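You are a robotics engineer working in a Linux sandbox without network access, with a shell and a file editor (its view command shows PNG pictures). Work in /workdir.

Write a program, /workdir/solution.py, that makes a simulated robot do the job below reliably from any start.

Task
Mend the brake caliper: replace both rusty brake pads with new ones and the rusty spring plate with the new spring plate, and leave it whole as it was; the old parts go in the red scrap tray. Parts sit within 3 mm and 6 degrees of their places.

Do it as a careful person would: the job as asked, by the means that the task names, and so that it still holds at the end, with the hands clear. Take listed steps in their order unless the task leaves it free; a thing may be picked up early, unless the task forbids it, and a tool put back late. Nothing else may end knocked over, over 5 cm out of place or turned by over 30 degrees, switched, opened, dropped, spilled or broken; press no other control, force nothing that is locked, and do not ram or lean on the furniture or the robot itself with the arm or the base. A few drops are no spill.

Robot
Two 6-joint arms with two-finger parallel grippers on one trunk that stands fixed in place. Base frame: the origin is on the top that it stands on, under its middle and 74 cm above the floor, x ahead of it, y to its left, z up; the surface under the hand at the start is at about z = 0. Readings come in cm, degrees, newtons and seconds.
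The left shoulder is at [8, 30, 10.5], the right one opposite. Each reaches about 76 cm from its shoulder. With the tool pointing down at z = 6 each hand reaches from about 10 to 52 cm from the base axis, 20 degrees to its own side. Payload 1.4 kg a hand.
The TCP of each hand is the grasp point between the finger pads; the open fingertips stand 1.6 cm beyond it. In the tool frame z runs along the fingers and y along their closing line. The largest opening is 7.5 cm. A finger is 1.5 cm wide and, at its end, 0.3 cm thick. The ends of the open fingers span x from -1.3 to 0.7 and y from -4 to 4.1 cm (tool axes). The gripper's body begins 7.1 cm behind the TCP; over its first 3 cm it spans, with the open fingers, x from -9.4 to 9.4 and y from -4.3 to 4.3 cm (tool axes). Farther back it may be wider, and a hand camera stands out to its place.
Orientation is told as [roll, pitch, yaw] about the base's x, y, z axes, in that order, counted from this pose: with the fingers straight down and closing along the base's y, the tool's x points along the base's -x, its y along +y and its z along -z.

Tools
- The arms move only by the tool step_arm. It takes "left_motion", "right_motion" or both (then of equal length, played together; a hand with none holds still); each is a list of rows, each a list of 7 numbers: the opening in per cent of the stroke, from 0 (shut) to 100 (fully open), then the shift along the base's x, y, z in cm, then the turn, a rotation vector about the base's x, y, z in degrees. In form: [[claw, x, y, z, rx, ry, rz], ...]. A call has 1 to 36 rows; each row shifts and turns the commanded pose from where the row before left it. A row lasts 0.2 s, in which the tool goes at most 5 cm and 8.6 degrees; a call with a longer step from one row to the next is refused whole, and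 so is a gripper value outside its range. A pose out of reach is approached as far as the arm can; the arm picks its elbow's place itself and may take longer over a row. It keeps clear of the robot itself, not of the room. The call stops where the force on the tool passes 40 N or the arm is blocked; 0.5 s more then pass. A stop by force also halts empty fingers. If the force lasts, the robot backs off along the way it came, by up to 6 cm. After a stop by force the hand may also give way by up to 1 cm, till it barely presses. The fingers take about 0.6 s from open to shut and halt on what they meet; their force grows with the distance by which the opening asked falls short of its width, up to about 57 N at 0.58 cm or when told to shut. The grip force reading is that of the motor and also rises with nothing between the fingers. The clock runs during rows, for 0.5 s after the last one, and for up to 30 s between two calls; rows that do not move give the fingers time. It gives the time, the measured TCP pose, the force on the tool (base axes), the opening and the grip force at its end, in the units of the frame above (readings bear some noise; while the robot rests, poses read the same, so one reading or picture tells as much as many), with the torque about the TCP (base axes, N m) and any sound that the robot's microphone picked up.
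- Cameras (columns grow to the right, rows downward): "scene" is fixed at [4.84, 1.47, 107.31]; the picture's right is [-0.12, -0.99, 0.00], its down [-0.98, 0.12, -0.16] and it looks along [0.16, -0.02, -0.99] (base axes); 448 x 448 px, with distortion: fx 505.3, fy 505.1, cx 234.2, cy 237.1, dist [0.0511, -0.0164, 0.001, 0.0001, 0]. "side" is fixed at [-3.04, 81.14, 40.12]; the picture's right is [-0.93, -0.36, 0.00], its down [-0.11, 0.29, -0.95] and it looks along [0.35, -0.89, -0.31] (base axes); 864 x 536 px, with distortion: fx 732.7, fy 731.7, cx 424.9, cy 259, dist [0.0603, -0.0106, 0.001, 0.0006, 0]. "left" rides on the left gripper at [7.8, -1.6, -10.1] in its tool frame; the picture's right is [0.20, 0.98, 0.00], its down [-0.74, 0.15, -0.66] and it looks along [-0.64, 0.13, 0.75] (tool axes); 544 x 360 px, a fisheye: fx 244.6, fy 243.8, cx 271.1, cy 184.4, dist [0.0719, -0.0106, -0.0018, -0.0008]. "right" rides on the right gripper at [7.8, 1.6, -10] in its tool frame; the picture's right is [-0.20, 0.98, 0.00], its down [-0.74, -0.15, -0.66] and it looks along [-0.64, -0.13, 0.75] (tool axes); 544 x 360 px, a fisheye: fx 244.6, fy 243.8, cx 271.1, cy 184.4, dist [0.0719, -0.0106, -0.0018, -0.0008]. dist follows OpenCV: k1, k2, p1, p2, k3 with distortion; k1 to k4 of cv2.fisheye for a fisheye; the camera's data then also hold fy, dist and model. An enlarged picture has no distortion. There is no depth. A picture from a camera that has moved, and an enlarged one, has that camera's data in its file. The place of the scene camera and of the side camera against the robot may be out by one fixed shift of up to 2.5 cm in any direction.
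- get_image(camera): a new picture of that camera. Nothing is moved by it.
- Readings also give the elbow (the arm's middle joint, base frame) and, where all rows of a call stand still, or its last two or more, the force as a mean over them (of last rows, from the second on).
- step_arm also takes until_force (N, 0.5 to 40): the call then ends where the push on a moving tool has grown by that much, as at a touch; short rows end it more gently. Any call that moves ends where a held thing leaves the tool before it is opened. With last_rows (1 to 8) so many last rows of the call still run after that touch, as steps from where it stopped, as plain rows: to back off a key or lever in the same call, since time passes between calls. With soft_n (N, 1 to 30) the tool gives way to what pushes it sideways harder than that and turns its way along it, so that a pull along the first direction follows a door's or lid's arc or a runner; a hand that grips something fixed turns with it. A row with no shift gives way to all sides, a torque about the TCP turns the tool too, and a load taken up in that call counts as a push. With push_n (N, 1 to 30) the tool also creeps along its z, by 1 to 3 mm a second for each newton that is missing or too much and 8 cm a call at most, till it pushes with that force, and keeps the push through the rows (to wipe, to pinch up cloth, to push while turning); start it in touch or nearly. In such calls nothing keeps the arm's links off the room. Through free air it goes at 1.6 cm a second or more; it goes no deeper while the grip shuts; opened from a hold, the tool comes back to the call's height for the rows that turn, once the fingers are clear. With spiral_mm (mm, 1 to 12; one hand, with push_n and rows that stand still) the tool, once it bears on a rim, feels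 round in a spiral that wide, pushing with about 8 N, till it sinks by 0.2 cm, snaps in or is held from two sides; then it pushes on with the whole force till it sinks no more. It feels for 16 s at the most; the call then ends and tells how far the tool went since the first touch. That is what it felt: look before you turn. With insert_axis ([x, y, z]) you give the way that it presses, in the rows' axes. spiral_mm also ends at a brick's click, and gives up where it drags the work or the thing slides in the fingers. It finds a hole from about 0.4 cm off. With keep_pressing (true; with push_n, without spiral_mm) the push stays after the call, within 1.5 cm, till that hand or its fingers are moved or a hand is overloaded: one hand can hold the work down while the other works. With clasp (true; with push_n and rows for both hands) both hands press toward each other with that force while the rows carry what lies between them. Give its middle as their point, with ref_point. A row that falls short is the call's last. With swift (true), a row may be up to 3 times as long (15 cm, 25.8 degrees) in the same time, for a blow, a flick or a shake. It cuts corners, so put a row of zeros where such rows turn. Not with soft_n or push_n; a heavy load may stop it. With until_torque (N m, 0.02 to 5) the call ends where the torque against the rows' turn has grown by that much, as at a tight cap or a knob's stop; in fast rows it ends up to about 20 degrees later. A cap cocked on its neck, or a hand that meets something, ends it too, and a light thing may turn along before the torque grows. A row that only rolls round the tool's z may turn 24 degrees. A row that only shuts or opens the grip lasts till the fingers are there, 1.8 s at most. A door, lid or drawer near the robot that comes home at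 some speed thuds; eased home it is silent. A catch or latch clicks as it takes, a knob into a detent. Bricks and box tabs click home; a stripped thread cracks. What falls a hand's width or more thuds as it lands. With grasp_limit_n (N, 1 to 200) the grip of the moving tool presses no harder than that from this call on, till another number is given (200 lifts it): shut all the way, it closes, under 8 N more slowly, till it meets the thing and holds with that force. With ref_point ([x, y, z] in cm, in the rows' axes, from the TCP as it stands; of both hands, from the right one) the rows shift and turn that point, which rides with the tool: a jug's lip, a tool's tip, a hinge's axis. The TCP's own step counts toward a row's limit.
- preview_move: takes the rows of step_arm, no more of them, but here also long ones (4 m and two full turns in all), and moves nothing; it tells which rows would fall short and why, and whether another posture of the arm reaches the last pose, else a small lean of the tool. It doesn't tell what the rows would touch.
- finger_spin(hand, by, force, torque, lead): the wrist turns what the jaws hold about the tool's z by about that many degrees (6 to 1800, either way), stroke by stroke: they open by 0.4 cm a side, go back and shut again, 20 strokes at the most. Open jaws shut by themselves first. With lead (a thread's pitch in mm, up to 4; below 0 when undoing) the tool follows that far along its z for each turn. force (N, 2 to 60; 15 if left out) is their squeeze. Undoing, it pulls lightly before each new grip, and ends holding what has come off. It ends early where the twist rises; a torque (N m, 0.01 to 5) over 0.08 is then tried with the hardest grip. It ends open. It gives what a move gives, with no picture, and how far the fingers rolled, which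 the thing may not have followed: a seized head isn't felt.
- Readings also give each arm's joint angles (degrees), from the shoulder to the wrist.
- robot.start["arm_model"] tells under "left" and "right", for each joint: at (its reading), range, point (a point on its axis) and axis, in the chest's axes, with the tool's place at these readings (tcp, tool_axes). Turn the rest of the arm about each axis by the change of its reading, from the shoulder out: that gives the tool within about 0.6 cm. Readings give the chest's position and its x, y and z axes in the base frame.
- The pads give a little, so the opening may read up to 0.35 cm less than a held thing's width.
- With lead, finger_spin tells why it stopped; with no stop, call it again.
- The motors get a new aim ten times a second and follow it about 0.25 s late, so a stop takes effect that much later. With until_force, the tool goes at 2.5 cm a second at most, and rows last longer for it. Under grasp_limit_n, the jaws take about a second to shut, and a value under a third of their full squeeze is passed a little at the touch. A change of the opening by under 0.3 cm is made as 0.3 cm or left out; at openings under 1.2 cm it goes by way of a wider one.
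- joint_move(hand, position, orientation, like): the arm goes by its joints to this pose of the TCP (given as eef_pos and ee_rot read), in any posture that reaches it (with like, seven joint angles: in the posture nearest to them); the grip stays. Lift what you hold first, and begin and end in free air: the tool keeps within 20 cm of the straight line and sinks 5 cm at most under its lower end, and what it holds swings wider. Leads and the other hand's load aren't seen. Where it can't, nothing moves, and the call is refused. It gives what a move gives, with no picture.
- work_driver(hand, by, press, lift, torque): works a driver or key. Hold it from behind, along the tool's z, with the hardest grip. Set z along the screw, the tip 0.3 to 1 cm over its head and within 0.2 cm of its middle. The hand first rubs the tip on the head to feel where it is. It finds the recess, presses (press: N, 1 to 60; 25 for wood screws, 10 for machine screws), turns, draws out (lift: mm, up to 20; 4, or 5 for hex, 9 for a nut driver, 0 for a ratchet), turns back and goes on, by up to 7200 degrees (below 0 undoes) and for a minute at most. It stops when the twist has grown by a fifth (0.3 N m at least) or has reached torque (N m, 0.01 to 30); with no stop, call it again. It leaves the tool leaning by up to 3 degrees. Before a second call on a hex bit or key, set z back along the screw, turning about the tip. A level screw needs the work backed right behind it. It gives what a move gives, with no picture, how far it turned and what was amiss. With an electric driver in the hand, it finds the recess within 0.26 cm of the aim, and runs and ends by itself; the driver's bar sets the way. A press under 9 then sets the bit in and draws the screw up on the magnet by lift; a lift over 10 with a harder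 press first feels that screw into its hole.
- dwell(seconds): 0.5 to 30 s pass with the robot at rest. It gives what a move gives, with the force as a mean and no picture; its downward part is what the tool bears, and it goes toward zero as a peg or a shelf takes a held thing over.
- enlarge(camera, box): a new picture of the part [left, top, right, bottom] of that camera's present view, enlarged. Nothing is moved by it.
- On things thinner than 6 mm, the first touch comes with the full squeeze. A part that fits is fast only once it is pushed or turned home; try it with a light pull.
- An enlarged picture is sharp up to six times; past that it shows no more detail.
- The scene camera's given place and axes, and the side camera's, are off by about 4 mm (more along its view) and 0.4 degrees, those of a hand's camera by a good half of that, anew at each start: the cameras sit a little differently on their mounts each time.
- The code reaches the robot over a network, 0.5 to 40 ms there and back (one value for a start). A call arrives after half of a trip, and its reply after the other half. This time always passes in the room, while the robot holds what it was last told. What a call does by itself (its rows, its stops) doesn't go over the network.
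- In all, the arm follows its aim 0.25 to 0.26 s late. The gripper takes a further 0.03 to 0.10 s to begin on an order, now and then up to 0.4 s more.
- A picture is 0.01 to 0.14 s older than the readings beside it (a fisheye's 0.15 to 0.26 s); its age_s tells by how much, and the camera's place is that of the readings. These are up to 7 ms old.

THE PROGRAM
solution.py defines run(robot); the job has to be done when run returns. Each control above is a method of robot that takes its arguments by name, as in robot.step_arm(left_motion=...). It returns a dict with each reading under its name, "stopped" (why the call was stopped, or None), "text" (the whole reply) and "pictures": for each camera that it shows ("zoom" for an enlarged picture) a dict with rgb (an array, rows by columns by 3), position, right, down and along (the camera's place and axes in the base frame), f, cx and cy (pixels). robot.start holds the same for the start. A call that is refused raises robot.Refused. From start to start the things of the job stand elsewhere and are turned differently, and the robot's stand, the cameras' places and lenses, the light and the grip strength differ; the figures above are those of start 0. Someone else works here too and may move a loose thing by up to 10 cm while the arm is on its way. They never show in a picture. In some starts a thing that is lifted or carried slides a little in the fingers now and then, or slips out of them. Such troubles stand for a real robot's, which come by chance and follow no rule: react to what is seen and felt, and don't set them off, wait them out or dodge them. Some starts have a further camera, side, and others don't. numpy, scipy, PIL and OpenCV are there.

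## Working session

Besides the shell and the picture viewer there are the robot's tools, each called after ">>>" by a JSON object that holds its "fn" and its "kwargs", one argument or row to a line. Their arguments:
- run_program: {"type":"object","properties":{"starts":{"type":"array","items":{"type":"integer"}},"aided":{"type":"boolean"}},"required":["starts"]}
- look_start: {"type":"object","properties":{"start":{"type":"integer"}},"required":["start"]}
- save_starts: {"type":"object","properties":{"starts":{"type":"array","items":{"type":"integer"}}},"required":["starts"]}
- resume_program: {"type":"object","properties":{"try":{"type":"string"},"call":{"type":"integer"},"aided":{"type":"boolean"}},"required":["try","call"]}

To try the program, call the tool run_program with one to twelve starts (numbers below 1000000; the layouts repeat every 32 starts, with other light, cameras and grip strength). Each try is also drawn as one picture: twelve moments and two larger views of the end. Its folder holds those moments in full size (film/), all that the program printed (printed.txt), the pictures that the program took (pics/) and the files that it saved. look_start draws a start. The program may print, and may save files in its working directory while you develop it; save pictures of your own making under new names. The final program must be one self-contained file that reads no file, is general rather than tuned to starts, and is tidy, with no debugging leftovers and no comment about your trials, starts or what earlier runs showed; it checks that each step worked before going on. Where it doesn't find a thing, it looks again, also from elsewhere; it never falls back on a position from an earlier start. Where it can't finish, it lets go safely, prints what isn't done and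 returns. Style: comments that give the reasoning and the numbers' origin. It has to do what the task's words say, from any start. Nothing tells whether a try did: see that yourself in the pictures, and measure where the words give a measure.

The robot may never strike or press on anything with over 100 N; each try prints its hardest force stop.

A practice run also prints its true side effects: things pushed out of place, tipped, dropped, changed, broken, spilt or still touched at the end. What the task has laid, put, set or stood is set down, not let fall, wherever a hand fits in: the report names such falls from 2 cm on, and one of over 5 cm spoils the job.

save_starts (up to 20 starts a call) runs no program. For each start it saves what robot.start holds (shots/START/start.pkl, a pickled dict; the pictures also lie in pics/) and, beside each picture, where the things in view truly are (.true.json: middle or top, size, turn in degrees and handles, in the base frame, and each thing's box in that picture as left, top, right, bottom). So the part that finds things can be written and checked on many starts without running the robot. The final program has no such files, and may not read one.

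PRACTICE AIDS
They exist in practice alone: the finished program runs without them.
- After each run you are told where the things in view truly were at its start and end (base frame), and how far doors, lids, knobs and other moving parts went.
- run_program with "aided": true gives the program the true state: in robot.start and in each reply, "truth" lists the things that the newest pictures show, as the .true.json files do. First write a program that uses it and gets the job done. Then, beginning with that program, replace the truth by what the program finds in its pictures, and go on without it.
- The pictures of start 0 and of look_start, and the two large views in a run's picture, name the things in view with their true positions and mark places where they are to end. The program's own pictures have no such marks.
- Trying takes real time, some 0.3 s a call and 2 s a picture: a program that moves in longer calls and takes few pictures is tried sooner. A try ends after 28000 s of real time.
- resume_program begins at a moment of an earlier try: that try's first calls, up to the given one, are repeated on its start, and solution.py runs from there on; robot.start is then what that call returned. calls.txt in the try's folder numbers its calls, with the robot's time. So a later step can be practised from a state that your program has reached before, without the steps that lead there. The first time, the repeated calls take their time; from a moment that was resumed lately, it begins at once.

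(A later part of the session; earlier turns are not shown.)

```bash
cd /workdir && cat src/g_arm.py src/h_plan.py
```

```text
# ---------------------------------------------------------------------------
# The working arm: its calibration and its moves
# ---------------------------------------------------------------------------

class Trouble(Exception):
    """A step did not go as meant."""


STROKE = 7.5
# Degrees by which friction keeps each joint behind its aim; the aim leads by as much.
LAG = np.array([0.09, 0.19, 0.17, 0.6, 0.6, 0.63])
# Degrees per N m by which each motor stays behind its aim, and by which each link stays behind its motor.
YIELD = 1 / np.array([5.3, 5.3, 5.3, 0.24, 0.24, 0.24])
FLEX = np.array([0.07, 0.07, 0.07, 0.26, 0.3, 0.3])
# The unknowns of the calibration, and their doubt before the first picture: the joints' zeros,
# the give of the outer four per N m of weight, the arm's mount, the camera's mount, and the
# x, y and yaw of the caliper, which is bolted down and so serves as the yardstick.
ZERO, GIVE, MOUNT, EYE, MARK = slice(0, 6), slice(6, 10), slice(10, 16), slice(16, 22), slice(22, 25)
DOUBT = np.array([1.5, 1.5, 1.5, 2.5, 2.5, 2.5, 0.15, 0.25, 0.3, 0.3, 0.7, 0.7, 0.7, 1, 1, 0.5,
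                  0.2, 0.25, 0.3, 0.22, 0.22, 0.22, 5, 5, 10])


class Arm:
    """Poses and joint angles given to and by this class are the true ones, not the readings."""

    def __init__(self, robot, side):
        self.robot, self.side = robot, side
        self.chain, self.real = Chain(robot.start, side), Chain(robot.start, side)
        self.error, self.doubt = np.zeros(25), np.diag(DOUBT ** 2)
        self.error[GIVE] = 0.1, 0.4, 0.5, 0.8
        self.reading, self.drift, self.effort, self.opening = self.chain.home, np.zeros(6), np.zeros(6), STROKE
        self.take(robot.start)
        self.aim = read_pose(robot.start, side)
        self.lens = Picture(robot.start["pictures"][side])
        self.eye = inv(self.aim) @ self.lens.T

    def locate(self, read):
        self.reading = self.chain.solve(read, self.reading)[0]
        self.q = self.reading + self.bend(self.reading, self.error)
        self.T = self.real.forward(self.q)

    def take(self, reply):
        self.locate(read_pose(reply, self.side))
        self.width = reply[self.side + "_finger_gap"]
        self.force = np.array(reply[self.side + "_ft_force"])

    # -- calibration

    def bend(self, q, error):
        """True less read joint angles."""
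        T, points, axes = self.chain.walk(q)
        # Rough middles and masses (kg) of the forearm, the two wrist motors and the hand.
        middles = np.array([(points[2] + points[3]) / 2, points[3], points[4], T[:3, 3] - 11 * T[:3, 2]])
        weights = np.outer([0.9, 0.4, 0.35, 0.8], (0, 0, -0.1))
        load = [axes[j] @ np.cross(middles[j - 2:] - points[j], weights[j - 2:]).sum(0) for j in range(2, 6)]
        return error[ZERO] + np.r_[0, 0, error[GIVE] * load] - FLEX * self.effort

    def camera(self, error):
        q = self.reading + self.bend(self.reading, error)
        return twist(error[MOUNT]) @ self.chain.forward(q) @ self.eye @ twist(error[EYE])

    def learn(self, pic, fit, is_mark):
        """A Kalman step from a fit of the caliper, or of a thing that stands level on the bench."""
        seen = inv(pic.T) @ fit.T
        level = flat(*fit.T[:2, 3], yaw_of(fit.T))

        def miss(error):
            return gap(np.eye(4), inv(flat(*error[MARK]) if is_mark else level) @ self.camera(error) @ seen)

        r = miss(self.error)
        J = np.stack([miss(self.error + 0.01 * d) - r for d in np.eye(25)], 1) / 0.01
        # Play in the joints leaves about 0.04 cm and 0.15 degrees unexplained.
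        noise = fit.spread + np.diag(np.square([0.04] * 3 + [0.15] * 3))
        if not is_mark:
            noise += np.diag([1e4, 1e4, 0, 0, 0, 1e4])
        weight = np.linalg.inv(J @ self.doubt @ J.T + noise)
        if r @ weight @ r > 60:  # far beyond chance for six numbers: a wrong fit
            return False
        gain = self.doubt @ J.T @ weight
        self.error, self.doubt = self.error - gain @ r, self.doubt - gain @ J @ self.doubt
        self.real = self.chain.mounted(twist(self.error[MOUNT]), self.error[ZERO])
        self.locate(self.chain.forward(self.reading))
        pic.T = self.camera(self.error)
        fit.T = pic.T @ seen
        return True

    def picture(self, points=None):
        """The hand camera's picture; given points, only the part of it around them, enlarged."""
        box = None if points is None else self.frame(points)
        if box:
            reply = self.robot.enlarge(camera=self.side, box=box)
        else:
            reply = self.robot.get_image(camera=self.side)
        pic = Picture(reply["pictures"]["zoom" if box else self.side])
        self.locate(pic.T @ inv(self.eye))
        pic.T = self.camera(self.error)
        return pic

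    def frame(self, points):
        uv = self.lens.pixels(apply(inv(self.camera(self.error)), points))
        size = np.array([self.lens.w, self.lens.h])
        low, high = np.clip(uv.min(0), 0, size), np.clip(uv.max(0), 0, size)
        side = max((high - low).max() + 20, 100)  # beyond six times, enlarging shows no more
        if side > 0.85 * self.lens.h:
            return None
        corner = np.clip((low + high - side) / 2, 0, size - side)
        return [int(v) for v in (*corner, *(corner + side))]

    # -- moves

    def send(self, steps):
        rows = [[100 * self.opening / STROKE, *map(float, d)] for d in steps]
        for i in range(0, len(rows), 36):
            reply = self.robot.step_arm(**{self.side + "_motion": rows[i:i + 36]})
            self.take(reply)
            if reply["stopped"]:
                self.aim, self.effort = read_pose(reply, self.side), np.zeros(6)
                self.locate(self.aim)
                raise Trouble(f"the move was stopped: {reply['stopped']}")

    def jaws(self, opening):
        self.opening = opening
        self.send([np.zeros(6)])

    def play(self, path, rest=0, effort=np.zeros(6)):
        """Go through joint angles, a row each, and rest for some rows; effort is torque to exert besides."""
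        steps, last, travel, self.effort = [], self.q, np.zeros(6), effort
        for q in path:
            travel = np.clip(travel + q - last, -0.4, 0.4)
            lead = LAG * np.tanh(travel / 0.2) + self.drift + YIELD * effort
            aim = self.chain.forward(q - self.bend(q, self.error) + lead)
            d = gap(self.aim, aim)
            n = int(max(norm(d[:3]) / 4.9, norm(d[3:]) / 8.5)) + 1
            steps += [d / n] * n
            self.aim, last = aim, q
        self.send(steps + [np.zeros(6)] * rest)

    def bear(self, R, force, point):
        """Exert a pure force at a point of the tool, from where it is, while holding its axes at R.

        The wrist is so soft that a plain lead of the aim would tip the hand by a degree a newton.
        """
        at = apply(self.T, point)
        q = self.angles(pose(at - R @ point, R))
        _, points, axes = self.real.walk(q)
        self.play([q], rest=1, effort=np.cross(axes, at - points) @ force / 100)

    def angles(self, T, near=None):
        q, margin = self.real.solve(T, self.q if near is None else near)
        if margin < 0.5:
            raise Trouble("a pose is out of reach")
        return q

    def glide(self, *goals, pace=1.0, rest=0):
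        """Straight lines through poses, at about 'pace' cm a row."""
        path, last = [self.q], self.T
        for goal in goals:
            d = gap(last, goal)
            n = int(max(norm(d[:3]), norm(d[3:]) / 3) / pace) + 1
            for k in range(1, n + 1):
                path.append(self.angles(nudge(last, d * k / n), path[-1]))
            last = goal
        self.play(path[1:], rest)

    def travel(self, corners, pace):
        """Straight lines in joint space, starting and ending gently."""
        corners = np.array([self.q, *corners])
        length = np.r_[0, np.cumsum(np.abs(np.diff(corners, axis=0) * (1.3, 1.3, 1, 1, 1, 0.6)).max(1) + 1e-6)]
        n = int(length[-1] / pace) + 3
        at = np.cumsum(np.minimum(np.minimum(np.arange(1, n + 1), np.arange(n, 0, -1)), 3))
        self.play(np.stack([np.interp(at / at[-1] * length[-1], length, c) for c in corners.T], 1), rest=1)

    def settle(self, goal, tolerance=0.1, point=(0, 0, 0), tries=5):
        """In free air, correct until a point that rides with the tool is where the goal puts it."""
        for _ in range(tries):
            miss = norm(apply(goal, point) - apply(self.T, point))
            if miss < tolerance and norm(gap(goal, self.T)[3:]) < 5 * tolerance:
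                break
            q = self.angles(goal)
            self.glide(goal)
            self.drift = np.clip(self.drift + 0.3 * (q - self.q), -0.8, 0.8)

    def push(self, start, shift, step, give):
        """Go from a pose along a line, a step a call; stop where the tool stays behind by more than 'give'."""
        n = int(np.ceil(norm(shift) / step))
        for k in range(1, n + 1):
            goal = pose(np.multiply(shift, k / n)) @ start
            self.play([self.angles(goal)])
            if gap(self.T, goal)[:3] @ unit(shift) > give:
                return False
        return True


# ---------------------------------------------------------------------------
# Keeping clear
# ---------------------------------------------------------------------------

class Thing:
    def __init__(self, name, shape, T=None):
        self.name, self.shape, self.T = name, shape, T
        self.points = shape.outline(0.7)

    def middle(self):
        return apply(self.T, self.shape.middle)


FINGER_POINTS = [finger.outline(0.4) for finger in FINGERS]
PALM_POINTS = np.vstack([PALM.outline(1.5), CAMERA.outline(1.5)])


def hand_shapes(T, width):
    """What of the hand can hide things from its camera."""
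    return [(FINGERS[0], T @ move(y=width / 2)), (FINGERS[1], T @ move(y=-width / 2)), (PALM, T)]


def rod(a, b, radius):
    """A box around a line, for the robot's own links."""
    cube = block(GREY, *[(-radius, radius)] * 3)[0][1]
    return [(GREY, np.vstack([cube + a, cube + b]))]


def distance(P, radius, obstacles, enough):
    """The least distance of balls at P from the obstacles, counted up to 'enough'."""
    least = enough
    for shape, T in obstacles:
        local = (P - T[:3, 3]) @ T[:3, :3]
        near = np.maximum(shape.low - local, local - shape.high).max(1) - radius < least
        if near.any():
            least = min(least, (shape.distance(local[near]) - radius[near]).min())
    return least


class Planner:
    """Where the working arm may go among the things whose places are known."""

    def __init__(self, arm, things):
        self.arm, self.things, self.fixed = arm, things, []
        self.held, self.grip = None, None  # the thing in the hand, and its pose in the tool's frame

    def obstacles(self, *without):
        known = [t for t in self.things if t.T is not None and t is not self.held and t not in without]
        return [(t.shape, t.T) for t in known] + self.fixed

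    def room(self, q, width, obstacles, load=None, enough=3.0):
        """The least distance of the arm, and of points that it carries, from the obstacles, the bench and itself."""
        T, joints, axes = self.arm.real.walk(q)
        hand = [FINGER_POINTS[0] + (0, width / 2, 0), FINGER_POINTS[1] - (0, width / 2, 0), PALM_POINTS]
        hand = apply(T, np.vstack(hand + ([] if load is None else [load])))
        # The links are 8 cm thick; the wrist's yaw motor stands out along its axis.
        links = np.vstack([np.linspace(joints[1], joints[2], 6)[2:], np.linspace(joints[2], joints[3], 7),
                           joints[4] + 1.5 * axes[4]])
        P, radius = np.vstack([hand, links]), np.r_[np.zeros(len(hand)), np.full(len(links), 4.5)]
        own = np.vstack([np.linspace(joints[1], joints[2], 7), joints[0] - (0, 0, 3), joints[0]])
        itself = cdist(hand[::3], own).min() - 5.5
        return distance(P, radius, obstacles, min(enough, itself, (P[:, 2] - radius).min()))

    def load(self):
        return None if self.held is None else apply(self.grip, self.held.points)

    def bearing(self, p):
        to = np.asarray(p)[:2] - self.arm.real.base[:2]
        return np.degrees(np.arctan2(to[1], to[0]))

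    def raised(self, q, height):
        """Joint angles with the tool at least that high, leaning outward as far as the wrist needs."""
        T = self.arm.real.forward(q)
        if T[2, 3] >= height:
            return q
        heading = rot((0, 0, self.bearing(T[:3, 3])))
        for lean in range(0, 50, 7):
            up = pose((*T[:2, 3], height), rot(-lean * heading[:, 1]) @ T[:3, :3])
            solved, margin = self.arm.real.solve(up, q)
            if margin > 3:
                return solved
        return None

    def route(self, goal):
        """Corners of a free way to joint angles 'goal'; it goes up, over and down."""
        start, width, load, obstacles = self.arm.q, self.arm.opening, self.load(), self.obstacles()
        width = max(width, self.arm.width)
        ends = [self.room(q, width, obstacles, load) for q in (start, goal)]
        low, high = sorted(self.arm.real.forward(q)[2, 3] for q in (start, goal))
        far = norm(gap(self.arm.T, self.arm.real.forward(goal))[:2]) > 8
        # Long ways lead over the tallest loose things (9.2 cm), as these may have been moved.
        level = 12 + (2 if load is None else max(2, load[:, 2].max())) if far else low
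        best, best_room = None, -np.inf
        for height in level + np.array([0, 3, 6, 10, 14]):
            corners = [start, self.raised(start, height), self.raised(goal, height), goal]
            if any(q is None for q in corners):
                continue
            qs = np.vstack([np.linspace(a, b, int(np.abs(b - a).max() / 2.5) + 2) for a, b in zip(corners, corners[1:])])
            P = np.array([self.arm.real.forward(q)[:3, 3] for q in qs])
            # Near its ends a way cannot have more room than the ends have.
            wanted = np.minimum(2.0, np.minimum(*[end + 0.25 * np.linalg.norm(P - p, axis=1) - 0.3
                                                  for end, p in zip(ends, P[[0, -1]])]))
            spare = min(self.room(q, width, obstacles, load, 2.0) - w for q, w in zip(qs, wanted))
            if spare > best_room:
                best, best_room = corners[1:], spare
            if spare >= -1e-6:
                break
        if best_room < -0.8:
            raise Trouble("no free way was found")
        return best

    def go(self, T):
        q, margin = self.arm.real.solve(T)
        if margin < 0.5:
            raise Trouble("a pose is out of reach")
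        self.arm.travel(self.route(q), pace=7 if self.held is None else 5)

    def vantage(self, target, away, spin=0, out=22, aside=0):
        """A free pose that has the target 'away' cm beyond the fingers, where the camera sees it well."""
        for more, less, farther in [(0, 1, 0), (8, 1, 0), (0, 0.7, 2), (16, 0.7, 0), (8, 0.4, 4), (25, 0.4, 4), (-10, 0, 4),
                                    (15, 0, 8), (35, 0, 8)]:
            R = rot((0, 0, self.bearing(target))) @ rot((aside * less, -out - more, 0)) @ rot((0, 0, spin * less)) @ DOWN
            T = pose(target - (away + farther) * R[:, 2], R)
            q, margin = self.arm.real.solve(T)
            if margin > 4 and self.room(q, STROKE, self.obstacles(), self.load()) > 2.5:
                return T
        return None
```

```bash
cd /workdir && cat dev/x_pin.py dev/dbg.py dev/logger.py dev/lib.py dev/mk.sh
```

```text
def truth_pose(truth,name,k=0):
    t=[x for x in truth if x['name']==name][k]; return flat(t['centre'][0],t['centre'][1],t['yaw'])
LEVEL=(3,3,.3,.7,.7,8)
class X:
    def __init__(s,robot):
        s.robot=robot; tr=robot.start['truth']; C=truth_pose(tr,'rusty spring plate')
        s.cal=Thing('caliper',CALIPER,C); s.pins=[Thing('pin',PIN,C@M) for M in PIN_SEATS]; s.old=[Thing('old pad',OLD_PAD,C@M) for M in PAD_SEATS]
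        s.ospr=Thing('old spring',OLD_SPRING,C@SPRING_SEAT); H=truth_pose(tr,'pad holder'); s.holder=Thing('holder',HOLDER,H)
        s.new=[Thing('new pad',NEW_PAD,H@M) for M in HOLDER_SEATS]; s.spr=Thing('new spring',NEW_SPRING,truth_pose(tr,'new spring plate'))
        s.tray=Thing('tray',TRAY,C@move(31.5,3.5))
        s.things=[s.cal,*s.pins,*s.old,s.ospr,s.holder,*s.new,s.spr,s.tray]
        s.arm=Arm(robot,'left' if C[1,3]>0 else 'right'); s.plan=Planner(s.arm,s.things); s.arm.error[MARK]=(*C[:2,3],yaw_of(C))
        s.inside=[*s.pins,*s.old,s.ospr]
    def others(s,t):
        p=s.plan
        if p.held: p.held.T=s.arm.T@p.grip
        return [(o.shape,o.T) for o in s.things if o is not t]+hand_shapes(s.arm.T,s.arm.width)
    def fit(s,pic,t,slack,prior):
        o=s.others(t); f=Fit(pic,t.shape,t.T,o,slack,prior); n=savefit(pic,t.shape,f,o,guess=t.T)
        print(n,'%.2f'%f.score,f.count,gap(np.eye(4),inv(t.T)@f.T),'sd',np.sqrt(np.diag(f.spread))); return f
    def look_cal(s,slack=.5,learn=True,pic=None):
        pic=pic or s.arm.picture(); f=s.fit(pic,s.cal,slack,(slack*2,)*3+(slack*3+1,)*3)
        if learn and not s.arm.learn(pic,f,True): print('rejected')
        M=f.T@inv(s.cal.T)
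        for t in [s.cal,*s.inside]: t.T=M@t.T
        return pic
    def calibrate(s):
        a=s.arm; a.travel([s.plan.raised(a.q,19)],5)
        for k,(away,spin,out,aside) in enumerate([(18,0,22,0),(15,-50,25,15),(13,-95,28,0),(13,-40,45,-15),(13,40,45,15),(13,95,28,0),(13,50,25,-20),(11,0,15,0),(12,0,25,30),(12,0,25,-30)]):
            T=s.plan.vantage(apply(s.cal.T,(0,0,6)),away,spin,out,aside)
            if T is None: print('no view',k); continue
            s.plan.go(T); s.look_cal(3 if k==0 else 1.5 if k<4 else .6)
        print(a.error,np.sqrt(np.diag(a.doubt)),flat(*a.error[MARK]))
    def show(s,tag,goal):
        a=s.arm; R=s.cal.T[:3,:3]; d=gap(goal,a.T)
        print(tag,'p',apply(inv(s.cal.T),a.T[:3,3]),'e',d[:3]@R,d[3:]@R,'F',a.force@R,'w',a.width)
def pin_grasp(lean,roll,depth=.6):
    return turn(x=roll)@tool((1.4,0,0),0,lean)@move(z=depth-1.6)
def drive(s,R,pt,ax,dist,tag):
    a=s.arm; p0=apply(a.T,pt); F=2; x=0; T0=a.T.copy(); C=s.cal.T[:3,:3]; still=0
    for k in range(45):
        a.bear(R,F*ax,pt); new=(apply(a.T,pt)-p0)@ax; g=gap(a.chain.forward(a.reading),a.aim)
        print(tag,'F %.1f x %.2f'%(F,new),(apply(a.T,pt)-p0)@C,gap(pose(R=R),a.T)[3:]@C,'read',a.force@C,'%.0f'%norm(a.force),'lag %.1f %.0f'%(norm(g[:3]),norm(g[3:])),a.width)
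        d=new-x; x=new
        if x>dist or F>27: break
        F=max(1,F+np.clip(2.5*(.45-d),-20,2 if d>.08 else 2)*(1.8 if d<.08 else 1))
    return x
def run(robot):
    s=X(robot); a=s.arm; s.calibrate(); P=s.plan
    for k in (0,1):
      try:
        pin=s.pins[k]; a.opening=3.0
        for lean,roll in sorted([(l,r) for l in (6,10,14,18,22) for r in range(-30,31,10)],key=lambda v:v[0]+abs(v[1])*.2):
            G=pin_grasp(lean,roll,.9)
            if min(a.real.solve(pin.T@M@G)[1] for M in (move(),move(.5,0,5),move(9.5)))>4: break
        print('grasp',lean,roll)
        P.go(pin.T@move(.5,0,5)@G); s.look_cal()
        a.glide(pin.T@move(.25,0,2.1)@G); a.settle(pin.T@move(.25,0,2.1)@G,.15); s.look_cal()
        goal=pin.T@G; a.glide(goal); s.show('at',goal)
        a.jaws(0); s.show('shut',goal); s.inside.remove(pin); ax=s.cal.T[:3,0]; pt=np.array([0,0,.7]); start=a.T.copy(); P.grip=inv(a.T)@pin.T; P.held=pin
        x=drive(s,start[:3,:3],pt,ax,8.0,'pull')
        a.glide(pose(ax*max(x,10))@start,rest=1); s.show('out',pose(ax*max(x,10))@start); P.held=pin
        pic=a.picture(apply(a.T@P.grip,PIN.corners)); o=s.others(pin)
        f=max((Fit(pic,PIN,pin.T@move(1.4)@turn(y=t)@move(-1.4),o,.5,(.5,.15,.4,.01,8,1)) for t in range(-24,25,12)),key=lambda f:f.score)
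        print(savefit(pic,PIN,f,o),f.score,gap(np.eye(4),inv(pin.T)@f.T),np.sqrt(np.diag(f.spread))); P.grip=inv(a.T)@f.T
        # lay down
        base=a.real.base; best=None
        for r in (24,28,32):
            for b in range(-80,81,10):
                W=flat(base[0]+r*np.cos(np.radians(b)),base[1]+r*np.sin(np.radians(b)),b,1.1)@turn(y=-3.5); pts=apply(W,pin.points)
                if pts[:,0].min()<13 or abs(pts[:,1]).max()>48: continue
                d=distance(pts,np.zeros(len(pts)),P.obstacles(),5)-.02*norm(W[:2,3]-s.cal.T[:2,3])
                if best is None or d>best[0]: best=d,W
        W=best[1]; T=W@inv(P.grip); low=apply(T,FINGER_POINTS[0])[:,2].min(); T=move(z=max(.2-low,.7-W[2,3]))@T; print('lay',W[:3,3],best[0])
        P.go(move(z=4)@T); a.glide(T); s.show('down',T); pin.T=a.T@P.grip; a.jaws(2.5); P.held=None
        a.glide(move(z=5)@a.T,rest=1); pin.T=flat(*pin.T[:2,3],yaw_of(pin.T),.63)@turn(y=-2.8)
        for j in range(2):
            pic=a.picture(); pin.T=s.fit(pic,pin,2,(1,1,.1,.01,.5,10)).T; robot.dwell(seconds=5)
        # re-grip
        G=turn(y=2.8)@pin_grasp(lean,0,.45); P.go(move(z=3.5)@pin.T@G); pic=a.picture(apply(pin.T,PIN.corners)); pin.T=s.fit(pic,pin,.5,(1,1,.05,.01,.2,10)).T
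        goal=pin.T@G; a.glide(move(z=1.5)@goal); a.settle(move(z=1.5)@goal,.15); a.glide(goal); s.show('at',goal); a.jaws(0); s.show('shut',goal)
        P.grip=inv(a.T)@pin.T; P.held=pin; a.glide(move(z=4)@a.T)
        seat=s.cal.T@PIN_SEATS[k]@turn(x=roll)
        P.go(seat@move(10.5,0,0)@inv(P.grip)); pic=a.picture(apply(a.T@P.grip,PIN.corners)); P.grip=inv(a.T)@s.fit(pic,pin,.3,(.15,.15,.1,.01,.5,1)).T
        at=lambda x:seat@move(x)@inv(P.grip)
        a.glide(at(9.2)); a.settle(at(9.2),.1,apply(P.grip,(-8.5,0,0)))
        for x in np.arange(8.6,-.1,-.6):
            a.play([a.angles(at(x))]); s.show('in %.1f'%x,at(x))
            if gap(at(x),a.T)[:3]@ax>.9: break
        x=(inv(seat)@a.T@P.grip)[0,3]; print('stalled at',x); s.look_cal(learn=False)
        if x<5.5: drive(s,at(0)[:3,:3],apply(P.grip,(1.4,0,0)),-ax,x+.3,'push')
        a.bear(a.T[:3,:3],np.zeros(3),pt); pin.T=a.T@P.grip; a.jaws(3); P.held=None; a.glide(pose(ax*.5+(0,0,4))@a.T,rest=1); pic=s.look_cal(); pin.T=s.fit(pic,pin,.8,(1,.1,.1,.01,1,1)).T; print('pin in cal',gap(PIN_SEATS[k],inv(s.cal.T)@pin.T)); s.inside.append(pin)
      except Trouble as e:
        print('TROUBLE',e); return


# ---- development only: overlays of all fits
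import os, pickle, time
from PIL import Image
np.set_printoptions(precision=2,suppress=True,linewidth=170)
_N=[0]; _NAMES={id(globals()[n]):n for n in 'CALIPER HOLDER TRAY PIN OLD_PAD NEW_PAD OLD_SPRING NEW_SPRING'.split()}
def overlay(pic,shape,T,others=(),name='',img=None,col=(0,255,0)):
    e=Edges(pic,shape,inv(pic.T)@T,[(s,inv(pic.T)@M) for s,M in others],1200)
    im=pic.rgb.copy() if img is None else img
    for u in e.uv: im[int(round(u[1])),int(round(u[0]))]=col
    return im
def savefit(pic,shape,f,others,tag='',guess=None):
    _N[0]+=1; n=f'f{_N[0]:03d}_{_NAMES.get(id(shape),"x")}{tag}'; im=overlay(pic,shape,f.T,others)
    cv2.putText(im,f'{n} {f.score:.2f} {f.count}',(4,14),0,.5,(255,0,255),1); Image.fromarray(im).save(n+'.jpg',quality=92)
    p=copy.copy(pic); p._features={}
    names=lambda s:_NAMES.get(id(s)) or {id(FINGERS[0]):'FINGERS[0]',id(FINGERS[1]):'FINGERS[1]',id(PALM):'PALM'}.get(id(s))
    pickle.dump(dict(pic=p.__dict__,shape=names(shape),T=f.T,guess=guess,others=[(names(s),M) for s,M in others]),open(n+'.pkl','wb'))
    return n
_take=Arm.take
def take(self,reply):
    _take(self,reply); self.last=reply
    for l in reply.get('text','').split('\n'):
        k=l.split(':')[0]
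        if not (k.startswith(('left_','right_','left joints','right joints','clock','chest','picture')) or not l.strip()) and reply is not self.robot.start and 'camera' not in l: print('   >>',l[:200])
Arm.take=take
import glob,pickle,sys,time,json,os
from PIL import Image
for _f in sorted(glob.glob('/workdir/src/*.py')): exec(compile(open(_f).read(),_f,'exec'))
np.set_printoptions(precision=2,suppress=True,linewidth=170)
def draw(pic,shape,T,others=(),scale=1,img=None,count=2500,col=(0,255,0)):
    e=Edges(pic,shape,T,others,count)
    im=cv2.resize(pic.rgb,None,fx=scale,fy=scale,interpolation=cv2.INTER_CUBIC) if img is None else img
    for u in (e.uv+.5)*scale-.5: im[int(round(u[1])),int(round(u[0]))]=col
    return im
def mont(ims,cols,out='/workdir/dev/m.png'):
    w=max(i.shape[1] for i in ims);h=max(i.shape[0] for i in ims)
    W=np.zeros((h*((len(ims)+cols-1)//cols),w*cols,3),np.uint8)
    for j,i in enumerate(ims): W[(j//cols)*h:(j//cols)*h+i.shape[0],(j%cols)*w:(j%cols)*w+i.shape[1]]=i
    Image.fromarray(W).save(out)
def true_pose(truth,name,k=0):
    t=[x for x in truth if x['name']==name][k]
    return flat(t['centre'][0],t['centre'][1],t['yaw'])
#!/bin/bash
cd /workdir; cat "$@" > solution.py; python3 -m py_compile solution.py
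```

View /workdir/start0/pics/000_side.png

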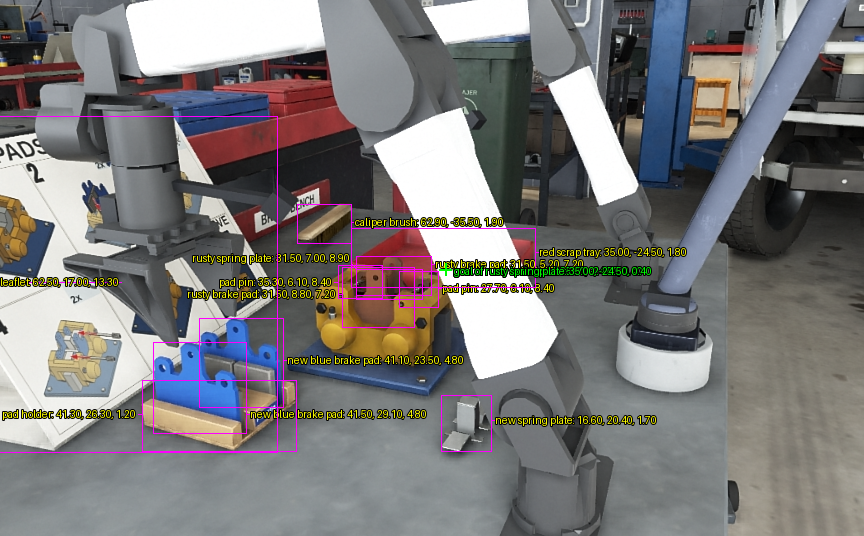

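```bash
cd /workdir && ls runs runs/016_start9 | head -120; cat runs/016_start9/printed.txt | head -150
```

```text
runs:
003_start0
004_start5
005_start5
006_start15
006_start24
006_start28
006_start29
006_start30
006_start5
007_start14
007_start20
007_start5
008_start29
009_start5
010_start1
010_start2
010_start7
011_start5
012_start5
013_start5
014_start5
015_start5
016_start5
016_start9

runs/016_start9:
calls.txt
f001_CALIPER.jpg
f001_CALIPER.pkl
f002_CALIPER.jpg
f002_CALIPER.pkl
f003_CALIPER.jpg
f003_CALIPER.pkl
f004_CALIPER.jpg
f004_CALIPER.pkl
f005_CALIPER.jpg
f005_CALIPER.pkl
f006_CALIPER.jpg
f006_CALIPER.pkl
f007_CALIPER.jpg
f007_CALIPER.pkl
f008_CALIPER.jpg
f008_CALIPER.pkl
f009_CALIPER.jpg
f009_CALIPER.pkl
f010_CALIPER.jpg
f010_CALIPER.pkl
f011_CALIPER.jpg
f011_CALIPER.pkl
f012_CALIPER.jpg
f012_CALIPER.pkl
f013_PIN.jpg
f013_PIN.pkl
f014_PIN.jpg
f014_PIN.pkl
f015_PIN.jpg
f015_PIN.pkl
f016_PIN.jpg
f016_PIN.pkl
f017_PIN.jpg
f017_PIN.pkl
f018_CALIPER.jpg
f018_CALIPER.pkl
f019_CALIPER.jpg
f019_CALIPER.pkl
f020_PIN.jpg
f020_PIN.pkl
f021_CALIPER.jpg
f021_CALIPER.pkl
f022_CALIPER.jpg
f022_CALIPER.pkl
f023_PIN.jpg
f023_PIN.pkl
f024_PIN.jpg
f024_PIN.pkl
f025_PIN.jpg
f025_PIN.pkl
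f026_PIN.jpg
f026_PIN.pkl
f027_PIN.jpg
f027_PIN.pkl
f028_CALIPER.jpg
f028_CALIPER.pkl
f029_CALIPER.jpg
f029_CALIPER.pkl
f030_PIN.jpg
f030_PIN.pkl
film
film.png
pics
printed.txt
solution.py
f001_CALIPER 0.39 680 [ 0.32 -0.6  -0.42 -2.01 -0.27  1.86] sd [0.05 0.06 0.09 0.33 0.39 0.27]
f002_CALIPER 0.41 676 [-0.02 -0.05  0.03 -0.06  0.5  -0.74] sd [0.05 0.05 0.07 0.33 0.39 0.27]
f003_CALIPER 0.45 669 [ 0.02 -0.33 -0.31 -0.12 -0.06 -0.52] sd [0.05 0.06 0.07 0.48 0.4  0.31]
f004_CALIPER 0.39 594 [-0.13 -0.11  0.27 -0.55 -0.13  0.34] sd [0.08 0.05 0.05 0.28 0.46 0.36]
f005_CALIPER 0.48 586 [ 0.16  0.01 -0.03  0.28 -0.57 -0.2 ] sd [0.03 0.08 0.05 0.33 0.25 0.28]
f006_CALIPER 0.46 765 [-0.08 -0.02 -0.02 -0.26  0.27  0.17] sd [0.03 0.04 0.06 0.25 0.26 0.21]
f007_CALIPER 0.41 687 [-0.21  0.23 -0.    0.61  0.6  -0.49] sd [0.04 0.05 0.07 0.32 0.35 0.28]
f008_CALIPER 0.43 664 [-0.2  -0.01 -0.06 -0.29  0.34  0.21] sd [0.04 0.04 0.06 0.27 0.29 0.21]
f009_CALIPER 0.42 696 [ 0.25  0.17  0.07  0.72 -0.81  0.82] sd [0.04 0.05 0.05 0.26 0.26 0.24]
f010_CALIPER 0.41 650 [ 0.01  0.17  0.04  0.59 -0.07 -0.71] sd [0.05 0.05 0.05 0.29 0.41 0.31]
[  1.49  -0.39   1.57  -1.75  -1.03   1.81  -0.09  -0.     0.56   0.59  -0.    -0.03  -0.12  -0.48  -0.13   0.13  -0.13  -0.13  -0.3   -0.04  -0.18  -0.08  38.7  -20.99
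 -43.44] [1.34 0.37 0.85 0.4  0.08 0.38 0.1  0.15 0.23 0.27 0.69 0.69 0.23 0.21 0.32 0.49 0.07 0.1  0.08 0.13 0.16 0.18 0.76 1.06 1.43] [[  0.73   0.69   0.    38.7 ]
 [ -0.69   0.73   0.   -20.99]
 [  0.     0.     1.     0.  ]
 [  0.     0.     0.     1.  ]]
grasp 6 0
f011_CALIPER 0.44 578 [ 0.09 -0.12 -0.03 -1.22 -0.31 -0.  ] sd [0.04 0.06 0.04 0.54 0.31 0.27]
f012_CALIPER 0.46 439 [ 0.06 -0.1  -0.6  -0.21 -0.24  0.1 ] sd [0.06 0.05 0.03 0.49 0.42 0.28]
rejected
at p [ 5.38 -3.77  9.1 ] e [ 0.06  0.03 -0.07] [0.07 0.09 0.07] F [4.43 2.72 0.59] w 3.03
shut p [ 5.45 -3.81  9.07] e [ 0.12 -0.01 -0.11] [-0.13  0.09 -0.15] F [2.38 0.66 2.19] w 1.17
pull F 2.0 x 0.01 [ 0.01 -0.07 -0.  ] [-0.13  0.04  0.03] read [-1.29 -0.38  0.21] 1 lag 0.8 2 1.17
pull F 4.0 x 0.01 [ 0.01 -0.1  -0.03] [-0.26  0.18 -0.14] read [-7.48 -2.96 -0.37] 8 lag 1.6 4 1.17
pull F 6.0 x 0.03 [ 0.03 -0.17 -0.03] [-0.19  0.12 -0.09] read [-2.2   4.58  2.78] 6 lag 2.4 6 1.17
pull F 7.9 x 0.02 [ 0.02 -0.19 -0.04] [-0.13  0.25 -0.04] read [-7.7   1.83  1.7 ] 8 lag 3.2 8 1.17
pull F 10.0 x 0.03 [ 0.03 -0.16 -0.06] [-0.16  0.2  -0.  ] read [-16.76  -5.87  -4.92] 18 lag 4.0 10 1.17
pull F 12.0 x 0.09 [ 0.09 -0.18 -0.04] [ 0.02  0.05 -0.14] read [-6.86  3.28  2.11] 8 lag 4.7 12 1.17
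pull F 13.7 x 0.37 [ 0.37 -0.18  0.01] [ 0.01 -0.54 -0.02] read [-11.77  -2.15  -1.02] 12 lag 5.0 13 1.17
pull F 14.2 x 0.74 [ 0.74 -0.15  0.  ] [ 0.02 -0.72  0.29] read [-18.84  -6.58  -4.21] 20 lag 4.9 12 1.17
pull F 14.4 x 1.22 [ 1.22 -0.18  0.02] [ 0.11 -0.9  -0.09] read [-18.1   -6.2   -3.01] 19 lag 4.9 12 1.17
pull F 14.3 x 1.83 [ 1.83 -0.13  0.02] [ 0.02 -0.83  0.2 ] read [-19.73  -7.67  -4.22] 22 lag 4.7 12 1.17
pull F 13.9 x 2.25 [ 2.25 -0.17  0.04] [ 0.03 -0.96  0.09] read [-18.14  -5.27  -3.7 ] 19 lag 4.8 12 1.17
pull F 14.0 x 2.76 [ 2.76 -0.2   0.03] [ 0.13 -1.16 -0.1 ] read [-19.54  -4.79  -3.48] 20 lag 4.8 11 1.17
pull F 13.8 x 3.43 [ 3.43 -0.13  0.05] [ 0.04 -1.19  0.29] read [-18.48  -6.07  -6.21] 20 lag 4.6 11 1.17
   >> heard: pop
pull F 13.3 x 7.18 [7.18 0.27 0.16] [ 0.46 -8.64 -0.17] read [-7.98 -6.39 -1.91] 10 lag 1.5 4 1.17
pull F 5.0 x 9.30 [9.3  0.7  0.22] [ 0.83 -4.96 -0.75] read [-3.79 -2.53 -0.8 ] 5 lag 0.3 1 1.17
out p [15.43 -3.9   9.1 ] e [-0.02 -0.09  0.03] [-0.02 -0.01 -0.08] F [-8.18 -5.58 -3.9 ] w 1.17
f013_PIN 0.5303682685011079 [ 0.07 -0.21  0.58 -0.02 12.92 -0.19] [0.12 0.02 0.08 0.01 0.81 0.23]
lay [ 29.65 -34.17   1.1 ] 4.679866752394403
down p [  3.16 -15.15   2.27] e [-0.23 -0.17 -0.05] [-0.31  0.51  0.02] F [ 0.01 -0.32  2.8 ] w 1.17
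f014_PIN 0.77 113 [-0.09 -0.58 -0.01 -0.    0.03  0.24] sd [0.1  0.03 0.1  0.01 0.5  0.6 ]
f015_PIN 0.74 115 [ 0.14  0.02 -0.01  0.    0.04 -0.16] sd [0.11 0.03 0.1  0.01 0.5  0.59]
f016_PIN 0.56 352 [-0.01 -0.02  0.   -0.    0.04  0.17] sd [0.03 0.01 0.05 0.01 0.2  0.11]
at p [  3.56 -15.82   2.16] e [-0.03 -0.02  0.03] [-0.21  0.44  0.02] F [-0.74  0.35  2.91] w 2.46
shut p [  3.6  -15.71   2.08] e [ 0.02  0.09 -0.04] [-0.06  0.05  0.21] F [4.19 2.81 5.3 ] w 1.14
f017_PIN 0.47 359 [ 0.08 -0.07  0.01 -0.   -0.07 -0.34] sd [0.06 0.02 0.08 0.01 0.48 0.14]
in 8.6 p [13.97 -3.7   9.44] e [ 0.05 -0.05 -0.07] [ 0.08 -0.17  0.2 ] F [9.44 5.4  2.78] w 1.14
in 8.0 p [13.68 -3.52  9.45] e [ 0.36  0.14 -0.05] [ 0.52 -1.05  0.31] F [8.92 5.22 1.89] w 1.14
in 7.4 p [13.49 -3.46  9.47] e [ 0.77  0.19 -0.03] [ 0.66 -2.03  0.1 ] F [11.64  4.05  2.15] w 1.14
in 6.8 p [13.42 -3.35  9.47] e [ 1.3   0.3  -0.03] [ 0.73 -3.23  0.38] F [12.36  3.86  3.94] w 1.14
stalled at 8.156591637632815
f018_CALIPER 0.45 267 [-0.32 -0.06  0.15 -0.87 -0.16 -0.39] sd [0.06 0.09 0.26 0.79 0.59 0.28]
f019_CALIPER 0.50 147 [ 0.25 -0.3  -0.09 -0.11  0.86  0.06] sd [0.16 0.32 0.94 2.43 2.4  0.57]
f020_PIN 0.13 116 [ 0.14  0.05 -0.   -0.   -0.04 -0.32] sd [0.12 0.05 0.1  0.01 0.99 0.68]
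pin in cal [ 8.31  0.99 -0.1   1.81 -4.48  1.44]
grasp 6 10
f021_CALIPER 0.45 606 [-0.03  0.47  0.61  1.97 -0.58  0.11] sd [0.04 0.05 0.04 0.42 0.33 0.23]
f022_CALIPER 0.48 477 [-0.12 -0.24 -0.06  0.06  0.46  0.19] sd [0.05 0.05 0.03 0.4  0.36 0.24]
at p [5.21 3.62 9.21] e [-0.11 -0.06  0.04] [-0.14  0.2   0.04] F [3.16 4.64 2.18] w 3.03
shut p [5.24 3.83 9.13] e [-0.08  0.15 -0.03] [0.35 0.01 0.2 ] F [-5.08 -4.96  0.22] w 1.17
pull F 2.0 x 0.05 [ 0.05 -0.07 -0.01] [-0.12 -0.17 -0.05] read [2.21 1.88 0.09] 3 lag 0.7 2 1.17
pull F 3.8 x 0.12 [ 0.12 -0.11 -0.02] [-0.15 -0.15 -0.1 ] read [-10.39  -5.54  -0.08] 12 lag 1.2 3 1.17
pull F 5.5 x 0.12 [ 0.12 -0.14 -0.  ] [ 0.02  0.16 -0.12] read [-6.19  2.76 -0.12] 7 lag 2.0 5 1.17
pull F 7.5 x 0.08 [ 0.08 -0.12 -0.01] [-0.01  0.09 -0.06] read [-5.57  1.12 -0.11] 6 lag 2.9 7 1.17
pull F 9.7 x 0.11 [ 0.11 -0.14 -0.01] [-0.04  0.14  0.01] read [-12.47  -2.4    1.  ] 13 lag 3.6 9 1.17
pull F 11.6 x 0.09 [ 0.09 -0.14 -0.02] [-0.06  0.16 -0.03] read [-9.24  2.3   0.08] 10 lag 4.4 11 1.17
pull F 13.8 x 0.09 [ 0.09 -0.15 -0.02] [-0.09  0.11 -0.07] read [-11.78   2.33  -0.22] 12 lag 5.2 13 1.17
pull F 15.8 x 0.91 [ 0.91 -0.11 -0.01] [ 0.21 -1.66 -0.35] read [-8.11  2.14 -0.02] 8 lag 5.2 13 1.17
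pull F 14.8 x 1.68 [ 1.68 -0.09 -0.05] [ 0.13 -1.84 -0.2 ] read [-19.16  -6.14   0.61] 20 lag 4.6 11 1.17
pull F 14.0 x 2.46 [ 2.46 -0.12 -0.01] [ 0.04 -1.9  -0.24] read [-19.17  -6.99  -0.18] 20 lag 4.3 10 1.17
pull F 13.2 x 3.29 [ 3.29 -0.08 -0.  ] [-0.14 -1.97 -0.2 ] read [-17.09  -4.54  -0.09] 18 lag 4.0 10 1.17
   >> heard: pop
pull F 12.3 x 6.26 [6.26 0.2  0.25] [ 0.99 -6.65 -1.01] read [-6.44 -6.59 -3.67] 10 lag 1.6 4 1.17
pull F 6.0 x 8.59 [8.59 0.6  0.48] [ 0.88 -5.61 -1.07] read [-6.51 -6.94 -2.77] 10 lag 0.2 1 1.14
out p [15.25  3.72  9.27] e [ 0.   -0.12  0.14] [ 0.    0.11 -0.1 ] F [-9.76 -6.91 -3.57] w 1.14
f023_PIN 0.6343265414423115 [-0.37 -0.08  0.6   0.11 13.87  1.04] [0.14 0.01 0.09 0.01 0.87 0.11]
lay [ 32.32 -39.58   1.1 ] 4.615309589339735
down p [  9.27 -16.76   2.07] e [-0.24 -0.07  0.04] [-0.27  0.92 -0.19] F [-0.01 -0.26  4.5 ] w 1.14
f024_PIN 0.69 110 [ 0.36 -0.15 -0.01  0.    0.03 -0.15] sd [0.11 0.03 0.1  0.01 0.5  0.57]
f025_PIN 0.71 109 [ 0.06 -0.03 -0.01  0.    0.03 -0.06] sd [0.11 0.03 0.1  0.01 0.5  0.59]
f026_PIN 0.43 346 [-0.11 -0.11 -0.02  0.    0.   -0.61] sd [0.03 0.01 0.05 0.01 0.2  0.13]
at p [  9.4  -17.07   1.92] e [-0.08  0.04  0.06] [0.   0.21 0.17] F [-0.56  0.59  2.4 ] w 2.46
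shut p [  9.5  -17.05   1.86] e [0.02 0.05 0.  ] [ 0.04 -0.1   0.16] F [5.41 3.07 3.29] w 1.14
f027_PIN 0.57 361 [ 0.11 -0.09  0.02 -0.   -0.   -0.4 ] sd [0.06 0.02 0.08 0.01 0.48 0.14]
in 8.6 p [13.82  3.83  9.4 ] e [-0.04  0.08 -0.15] [-0.22  0.26  0.13] F [9.48 6.62 2.57] w 1.14
in 8.0 p [13.25  3.86  9.48] e [-0.01  0.11 -0.07] [-0.11  0.17  0.13] F [8.63 6.49 1.97] w 1.14
in 7.4 p [12.75  3.91  9.48] e [ 0.09  0.16 -0.07] [ 0.09  0.09 -0.15] F [8.62 6.06 1.58] w 1.14
in 6.8 p [12.16  3.9   9.5 ] e [ 0.1   0.15 -0.06] [ 0.2   0.   -0.14] F [7.57 6.57 1.67] w 1.14
in 6.2 p [11.55  3.86  9.42] e [ 0.09  0.11 -0.13] [ 0.19  0.11 -0.14] F [8.77 6.06 1.68] w 1.14
in 5.6 p [10.96  3.85  9.45] e [ 0.1   0.1  -0.11] [ 0.19  0.02 -0.04] F [7.43 6.57 2.07] w 1.14
in 5.0 p [10.39  3.86  9.49] e [ 0.13  0.11 -0.06] [ 0.2   0.03 -0.14] F [8.77 6.06 1.68] w 1.14
in 4.4 p [10.07  3.89  9.51] e [ 0.4   0.14 -0.05] [ 0.22 -0.66  0.06] F [8.34 5.79 2.88] w 1.14
in 3.8 p [9.87 4.   9.6 ] e [0.81 0.25 0.05] [ 0.76 -1.84  0.  ] F [11.09  4.98  2.48] w 1.14
in 3.2 p [9.24 4.02 9.51] e [ 0.78  0.27 -0.04] [ 0.36 -1.84 -0.03] F [9.39 4.85 1.78] w 1.14
in 2.6 p [9.04 3.95 9.52] e [ 1.17  0.2  -0.03] [ 0.39 -2.62 -0.24] F [12.49  4.25  2.69] w 1.14
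stalled at 3.824220713103472
f028_CALIPER 0.49 597 [-0.27  0.06  0.02 -0.33 -0.64  0.33] sd [0.02 0.04 0.03 0.3  0.16 0.16]
push F 2.0 x -0.19 [ 0.19 -0.1  -0.14] [-0.35 -0.89 -0.25] read [-5.45 -5.49 -4.75] 9 lag 1.2 4 1.14
push F 4.9 x -0.18 [ 0.18 -0.13 -0.14] [-0.13 -0.29 -0.21] read [9.3  4.65 2.61] 11 lag 2.1 6 1.14
push F 6.9 x -0.20 [ 0.19 -0.11 -0.15] [-0.21 -0.23 -0.17] read [-0.4  -5.37 -2.4 ] 6 lag 2.9 7 1.14
push F 9.0 x -0.17 [ 0.17 -0.1  -0.13] [-0.18 -0.28 -0.13] read [ 1.57 -5.4  -3.52] 7 lag 3.6 9 1.14
push F 10.9 x -0.16 [ 0.15 -0.12 -0.11] [-0.26 -0.11 -0.08] read [11.16  2.71  1.39] 12 lag 4.3 11 1.14
push F 12.8 x -0.10 [ 0.1  -0.09 -0.08] [ 0.06 -0.14 -0.12] read [17.44  4.58  3.72] 18 lag 4.9 12 1.14
push F 14.6 x -0.06 [ 0.06 -0.08 -0.09] [-0.02 -0.07  0.03] read [14.56 -0.68  0.55] 15 lag 5.8 14 1.14
push F 16.5 x -0.04 [ 0.04 -0.06 -0.06] [ 0.   -0.19 -0.03] read [14.44 -2.44 -1.75] 15 lag 6.3 16 1.14
push F 18.4 x 2.13 [-2.13 -0.2   0.05] [-0.54  4.76  0.63] read [10.32  1.1  -2.31] 11 lag 5.2 13 1.14
   >> heard: snap
push F 14.1 x 3.79 [-3.79 -0.22  0.17] [0.25 3.93 0.33] read [15.38  4.83  2.14] 16 lag 3.6 8 1.14
push F 11.1 x 4.04 [-4.04 -0.18  0.13] [ 0.12  0.58 -0.05] read [16.35  4.1   1.03] 17 lag 3.7 9 1.14
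push F 11.6 x 4.04 [-4.04 -0.17  0.1 ] [ 0.04 -0.05 -0.19] read [ 8.85 -5.88 -3.09] 11 lag 4.1 10 1.14
push F 13.6 x 4.03 [-4.03 -0.13  0.09] [-0.13  0.    0.05] read [10.34 -5.13 -3.41] 12 lag 5.2 13 1.14
push F 15.7 x 3.99 [-3.99 -0.14  0.09] [ 0.09 -0.13 -0.1 ] read [19.71  4.68  4.1 ] 21 lag 5.8 14 1.14
push F 17.9 x 3.97 [-3.97 -0.16  0.08] [ 0.12 -0.18 -0.06] read [18.79  2.01  1.01] 19 lag 6.7 17 1.14
push F 20.0 x 3.99 [-3.99 -0.14  0.07] [ 0.15 -0.22 -0.02] read [23.59  3.84  4.16] 24 lag 7.5 19 1.14
push F 21.9 x 3.99 [-3.99 -0.11  0.07] [-0.02 -0.15  0.01] read [19.33 -6.77 -0.5 ] 20 lag 8.2 21 1.14
push F 24.0 x 3.97 [-3.97 -0.1   0.11] [ 0.1  -0.19 -0.04] read [27.39  0.16  1.82] 27 lag 8.8 22 1.14
push F 26.0 x 3.99 [-3.99 -0.06  0.09] [ 0.13 -0.33 -0.  ] read [29.92  1.46  4.29] 30 lag 9.6 25 1.14
push F 28.0 x 3.96 [-3.96 -0.06  0.08] [ 0.15 -0.26  0.05] read [29.03  0.35  2.6 ] 29 lag 10.3 26 1.14
f029_CALIPER 0.44 569 [ 0.24 -0.28  0.02 -0.37  0.78 -0.38] sd [0.05 0.05 0.04 0.43 0.32 0.24]
f030_PIN 0.38 77 [-0.02 -0.13  0.03 -0.    0.1   0.35] sd [0.12 0.04 0.1  0.01 0.99 0.6 ]
pin in cal [-0.21  0.06 -0.01 10.69 -0.01  0.41]
```

```bash
cd /workdir && cat dev/mont.py; python3 dev/mont.py dev/m.png 3 1 runs/016_start9/f00{1,3,4,5,8}_CALIPER.jpg runs/016_start9/f011_CALIPER.jpg runs/016_start9/f012_CALIPER.jpg runs/016_start9/f028_CALIPER.jpg runs/016_start9/f029_CALIPER.jpg
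```

```text
import sys
from PIL import Image
# usage: mont.py out cols scale files...
out,cols,scale=sys.argv[1],int(sys.argv[2]),float(sys.argv[3])
ims=[Image.open(f).convert('RGB') for f in sys.argv[4:]]
ims=[i.resize((int(i.width*scale),int(i.height*scale)),Image.LANCZOS) for i in ims]
w=max(i.width for i in ims);h=max(i.height for i in ims)
rows=(len(ims)+cols-1)//cols
W=Image.new('RGB',(w*cols,h*rows))
for j,i in enumerate(ims): W.paste(i,((j%cols)*w,(j//cols)*h))
W.save(out)
```

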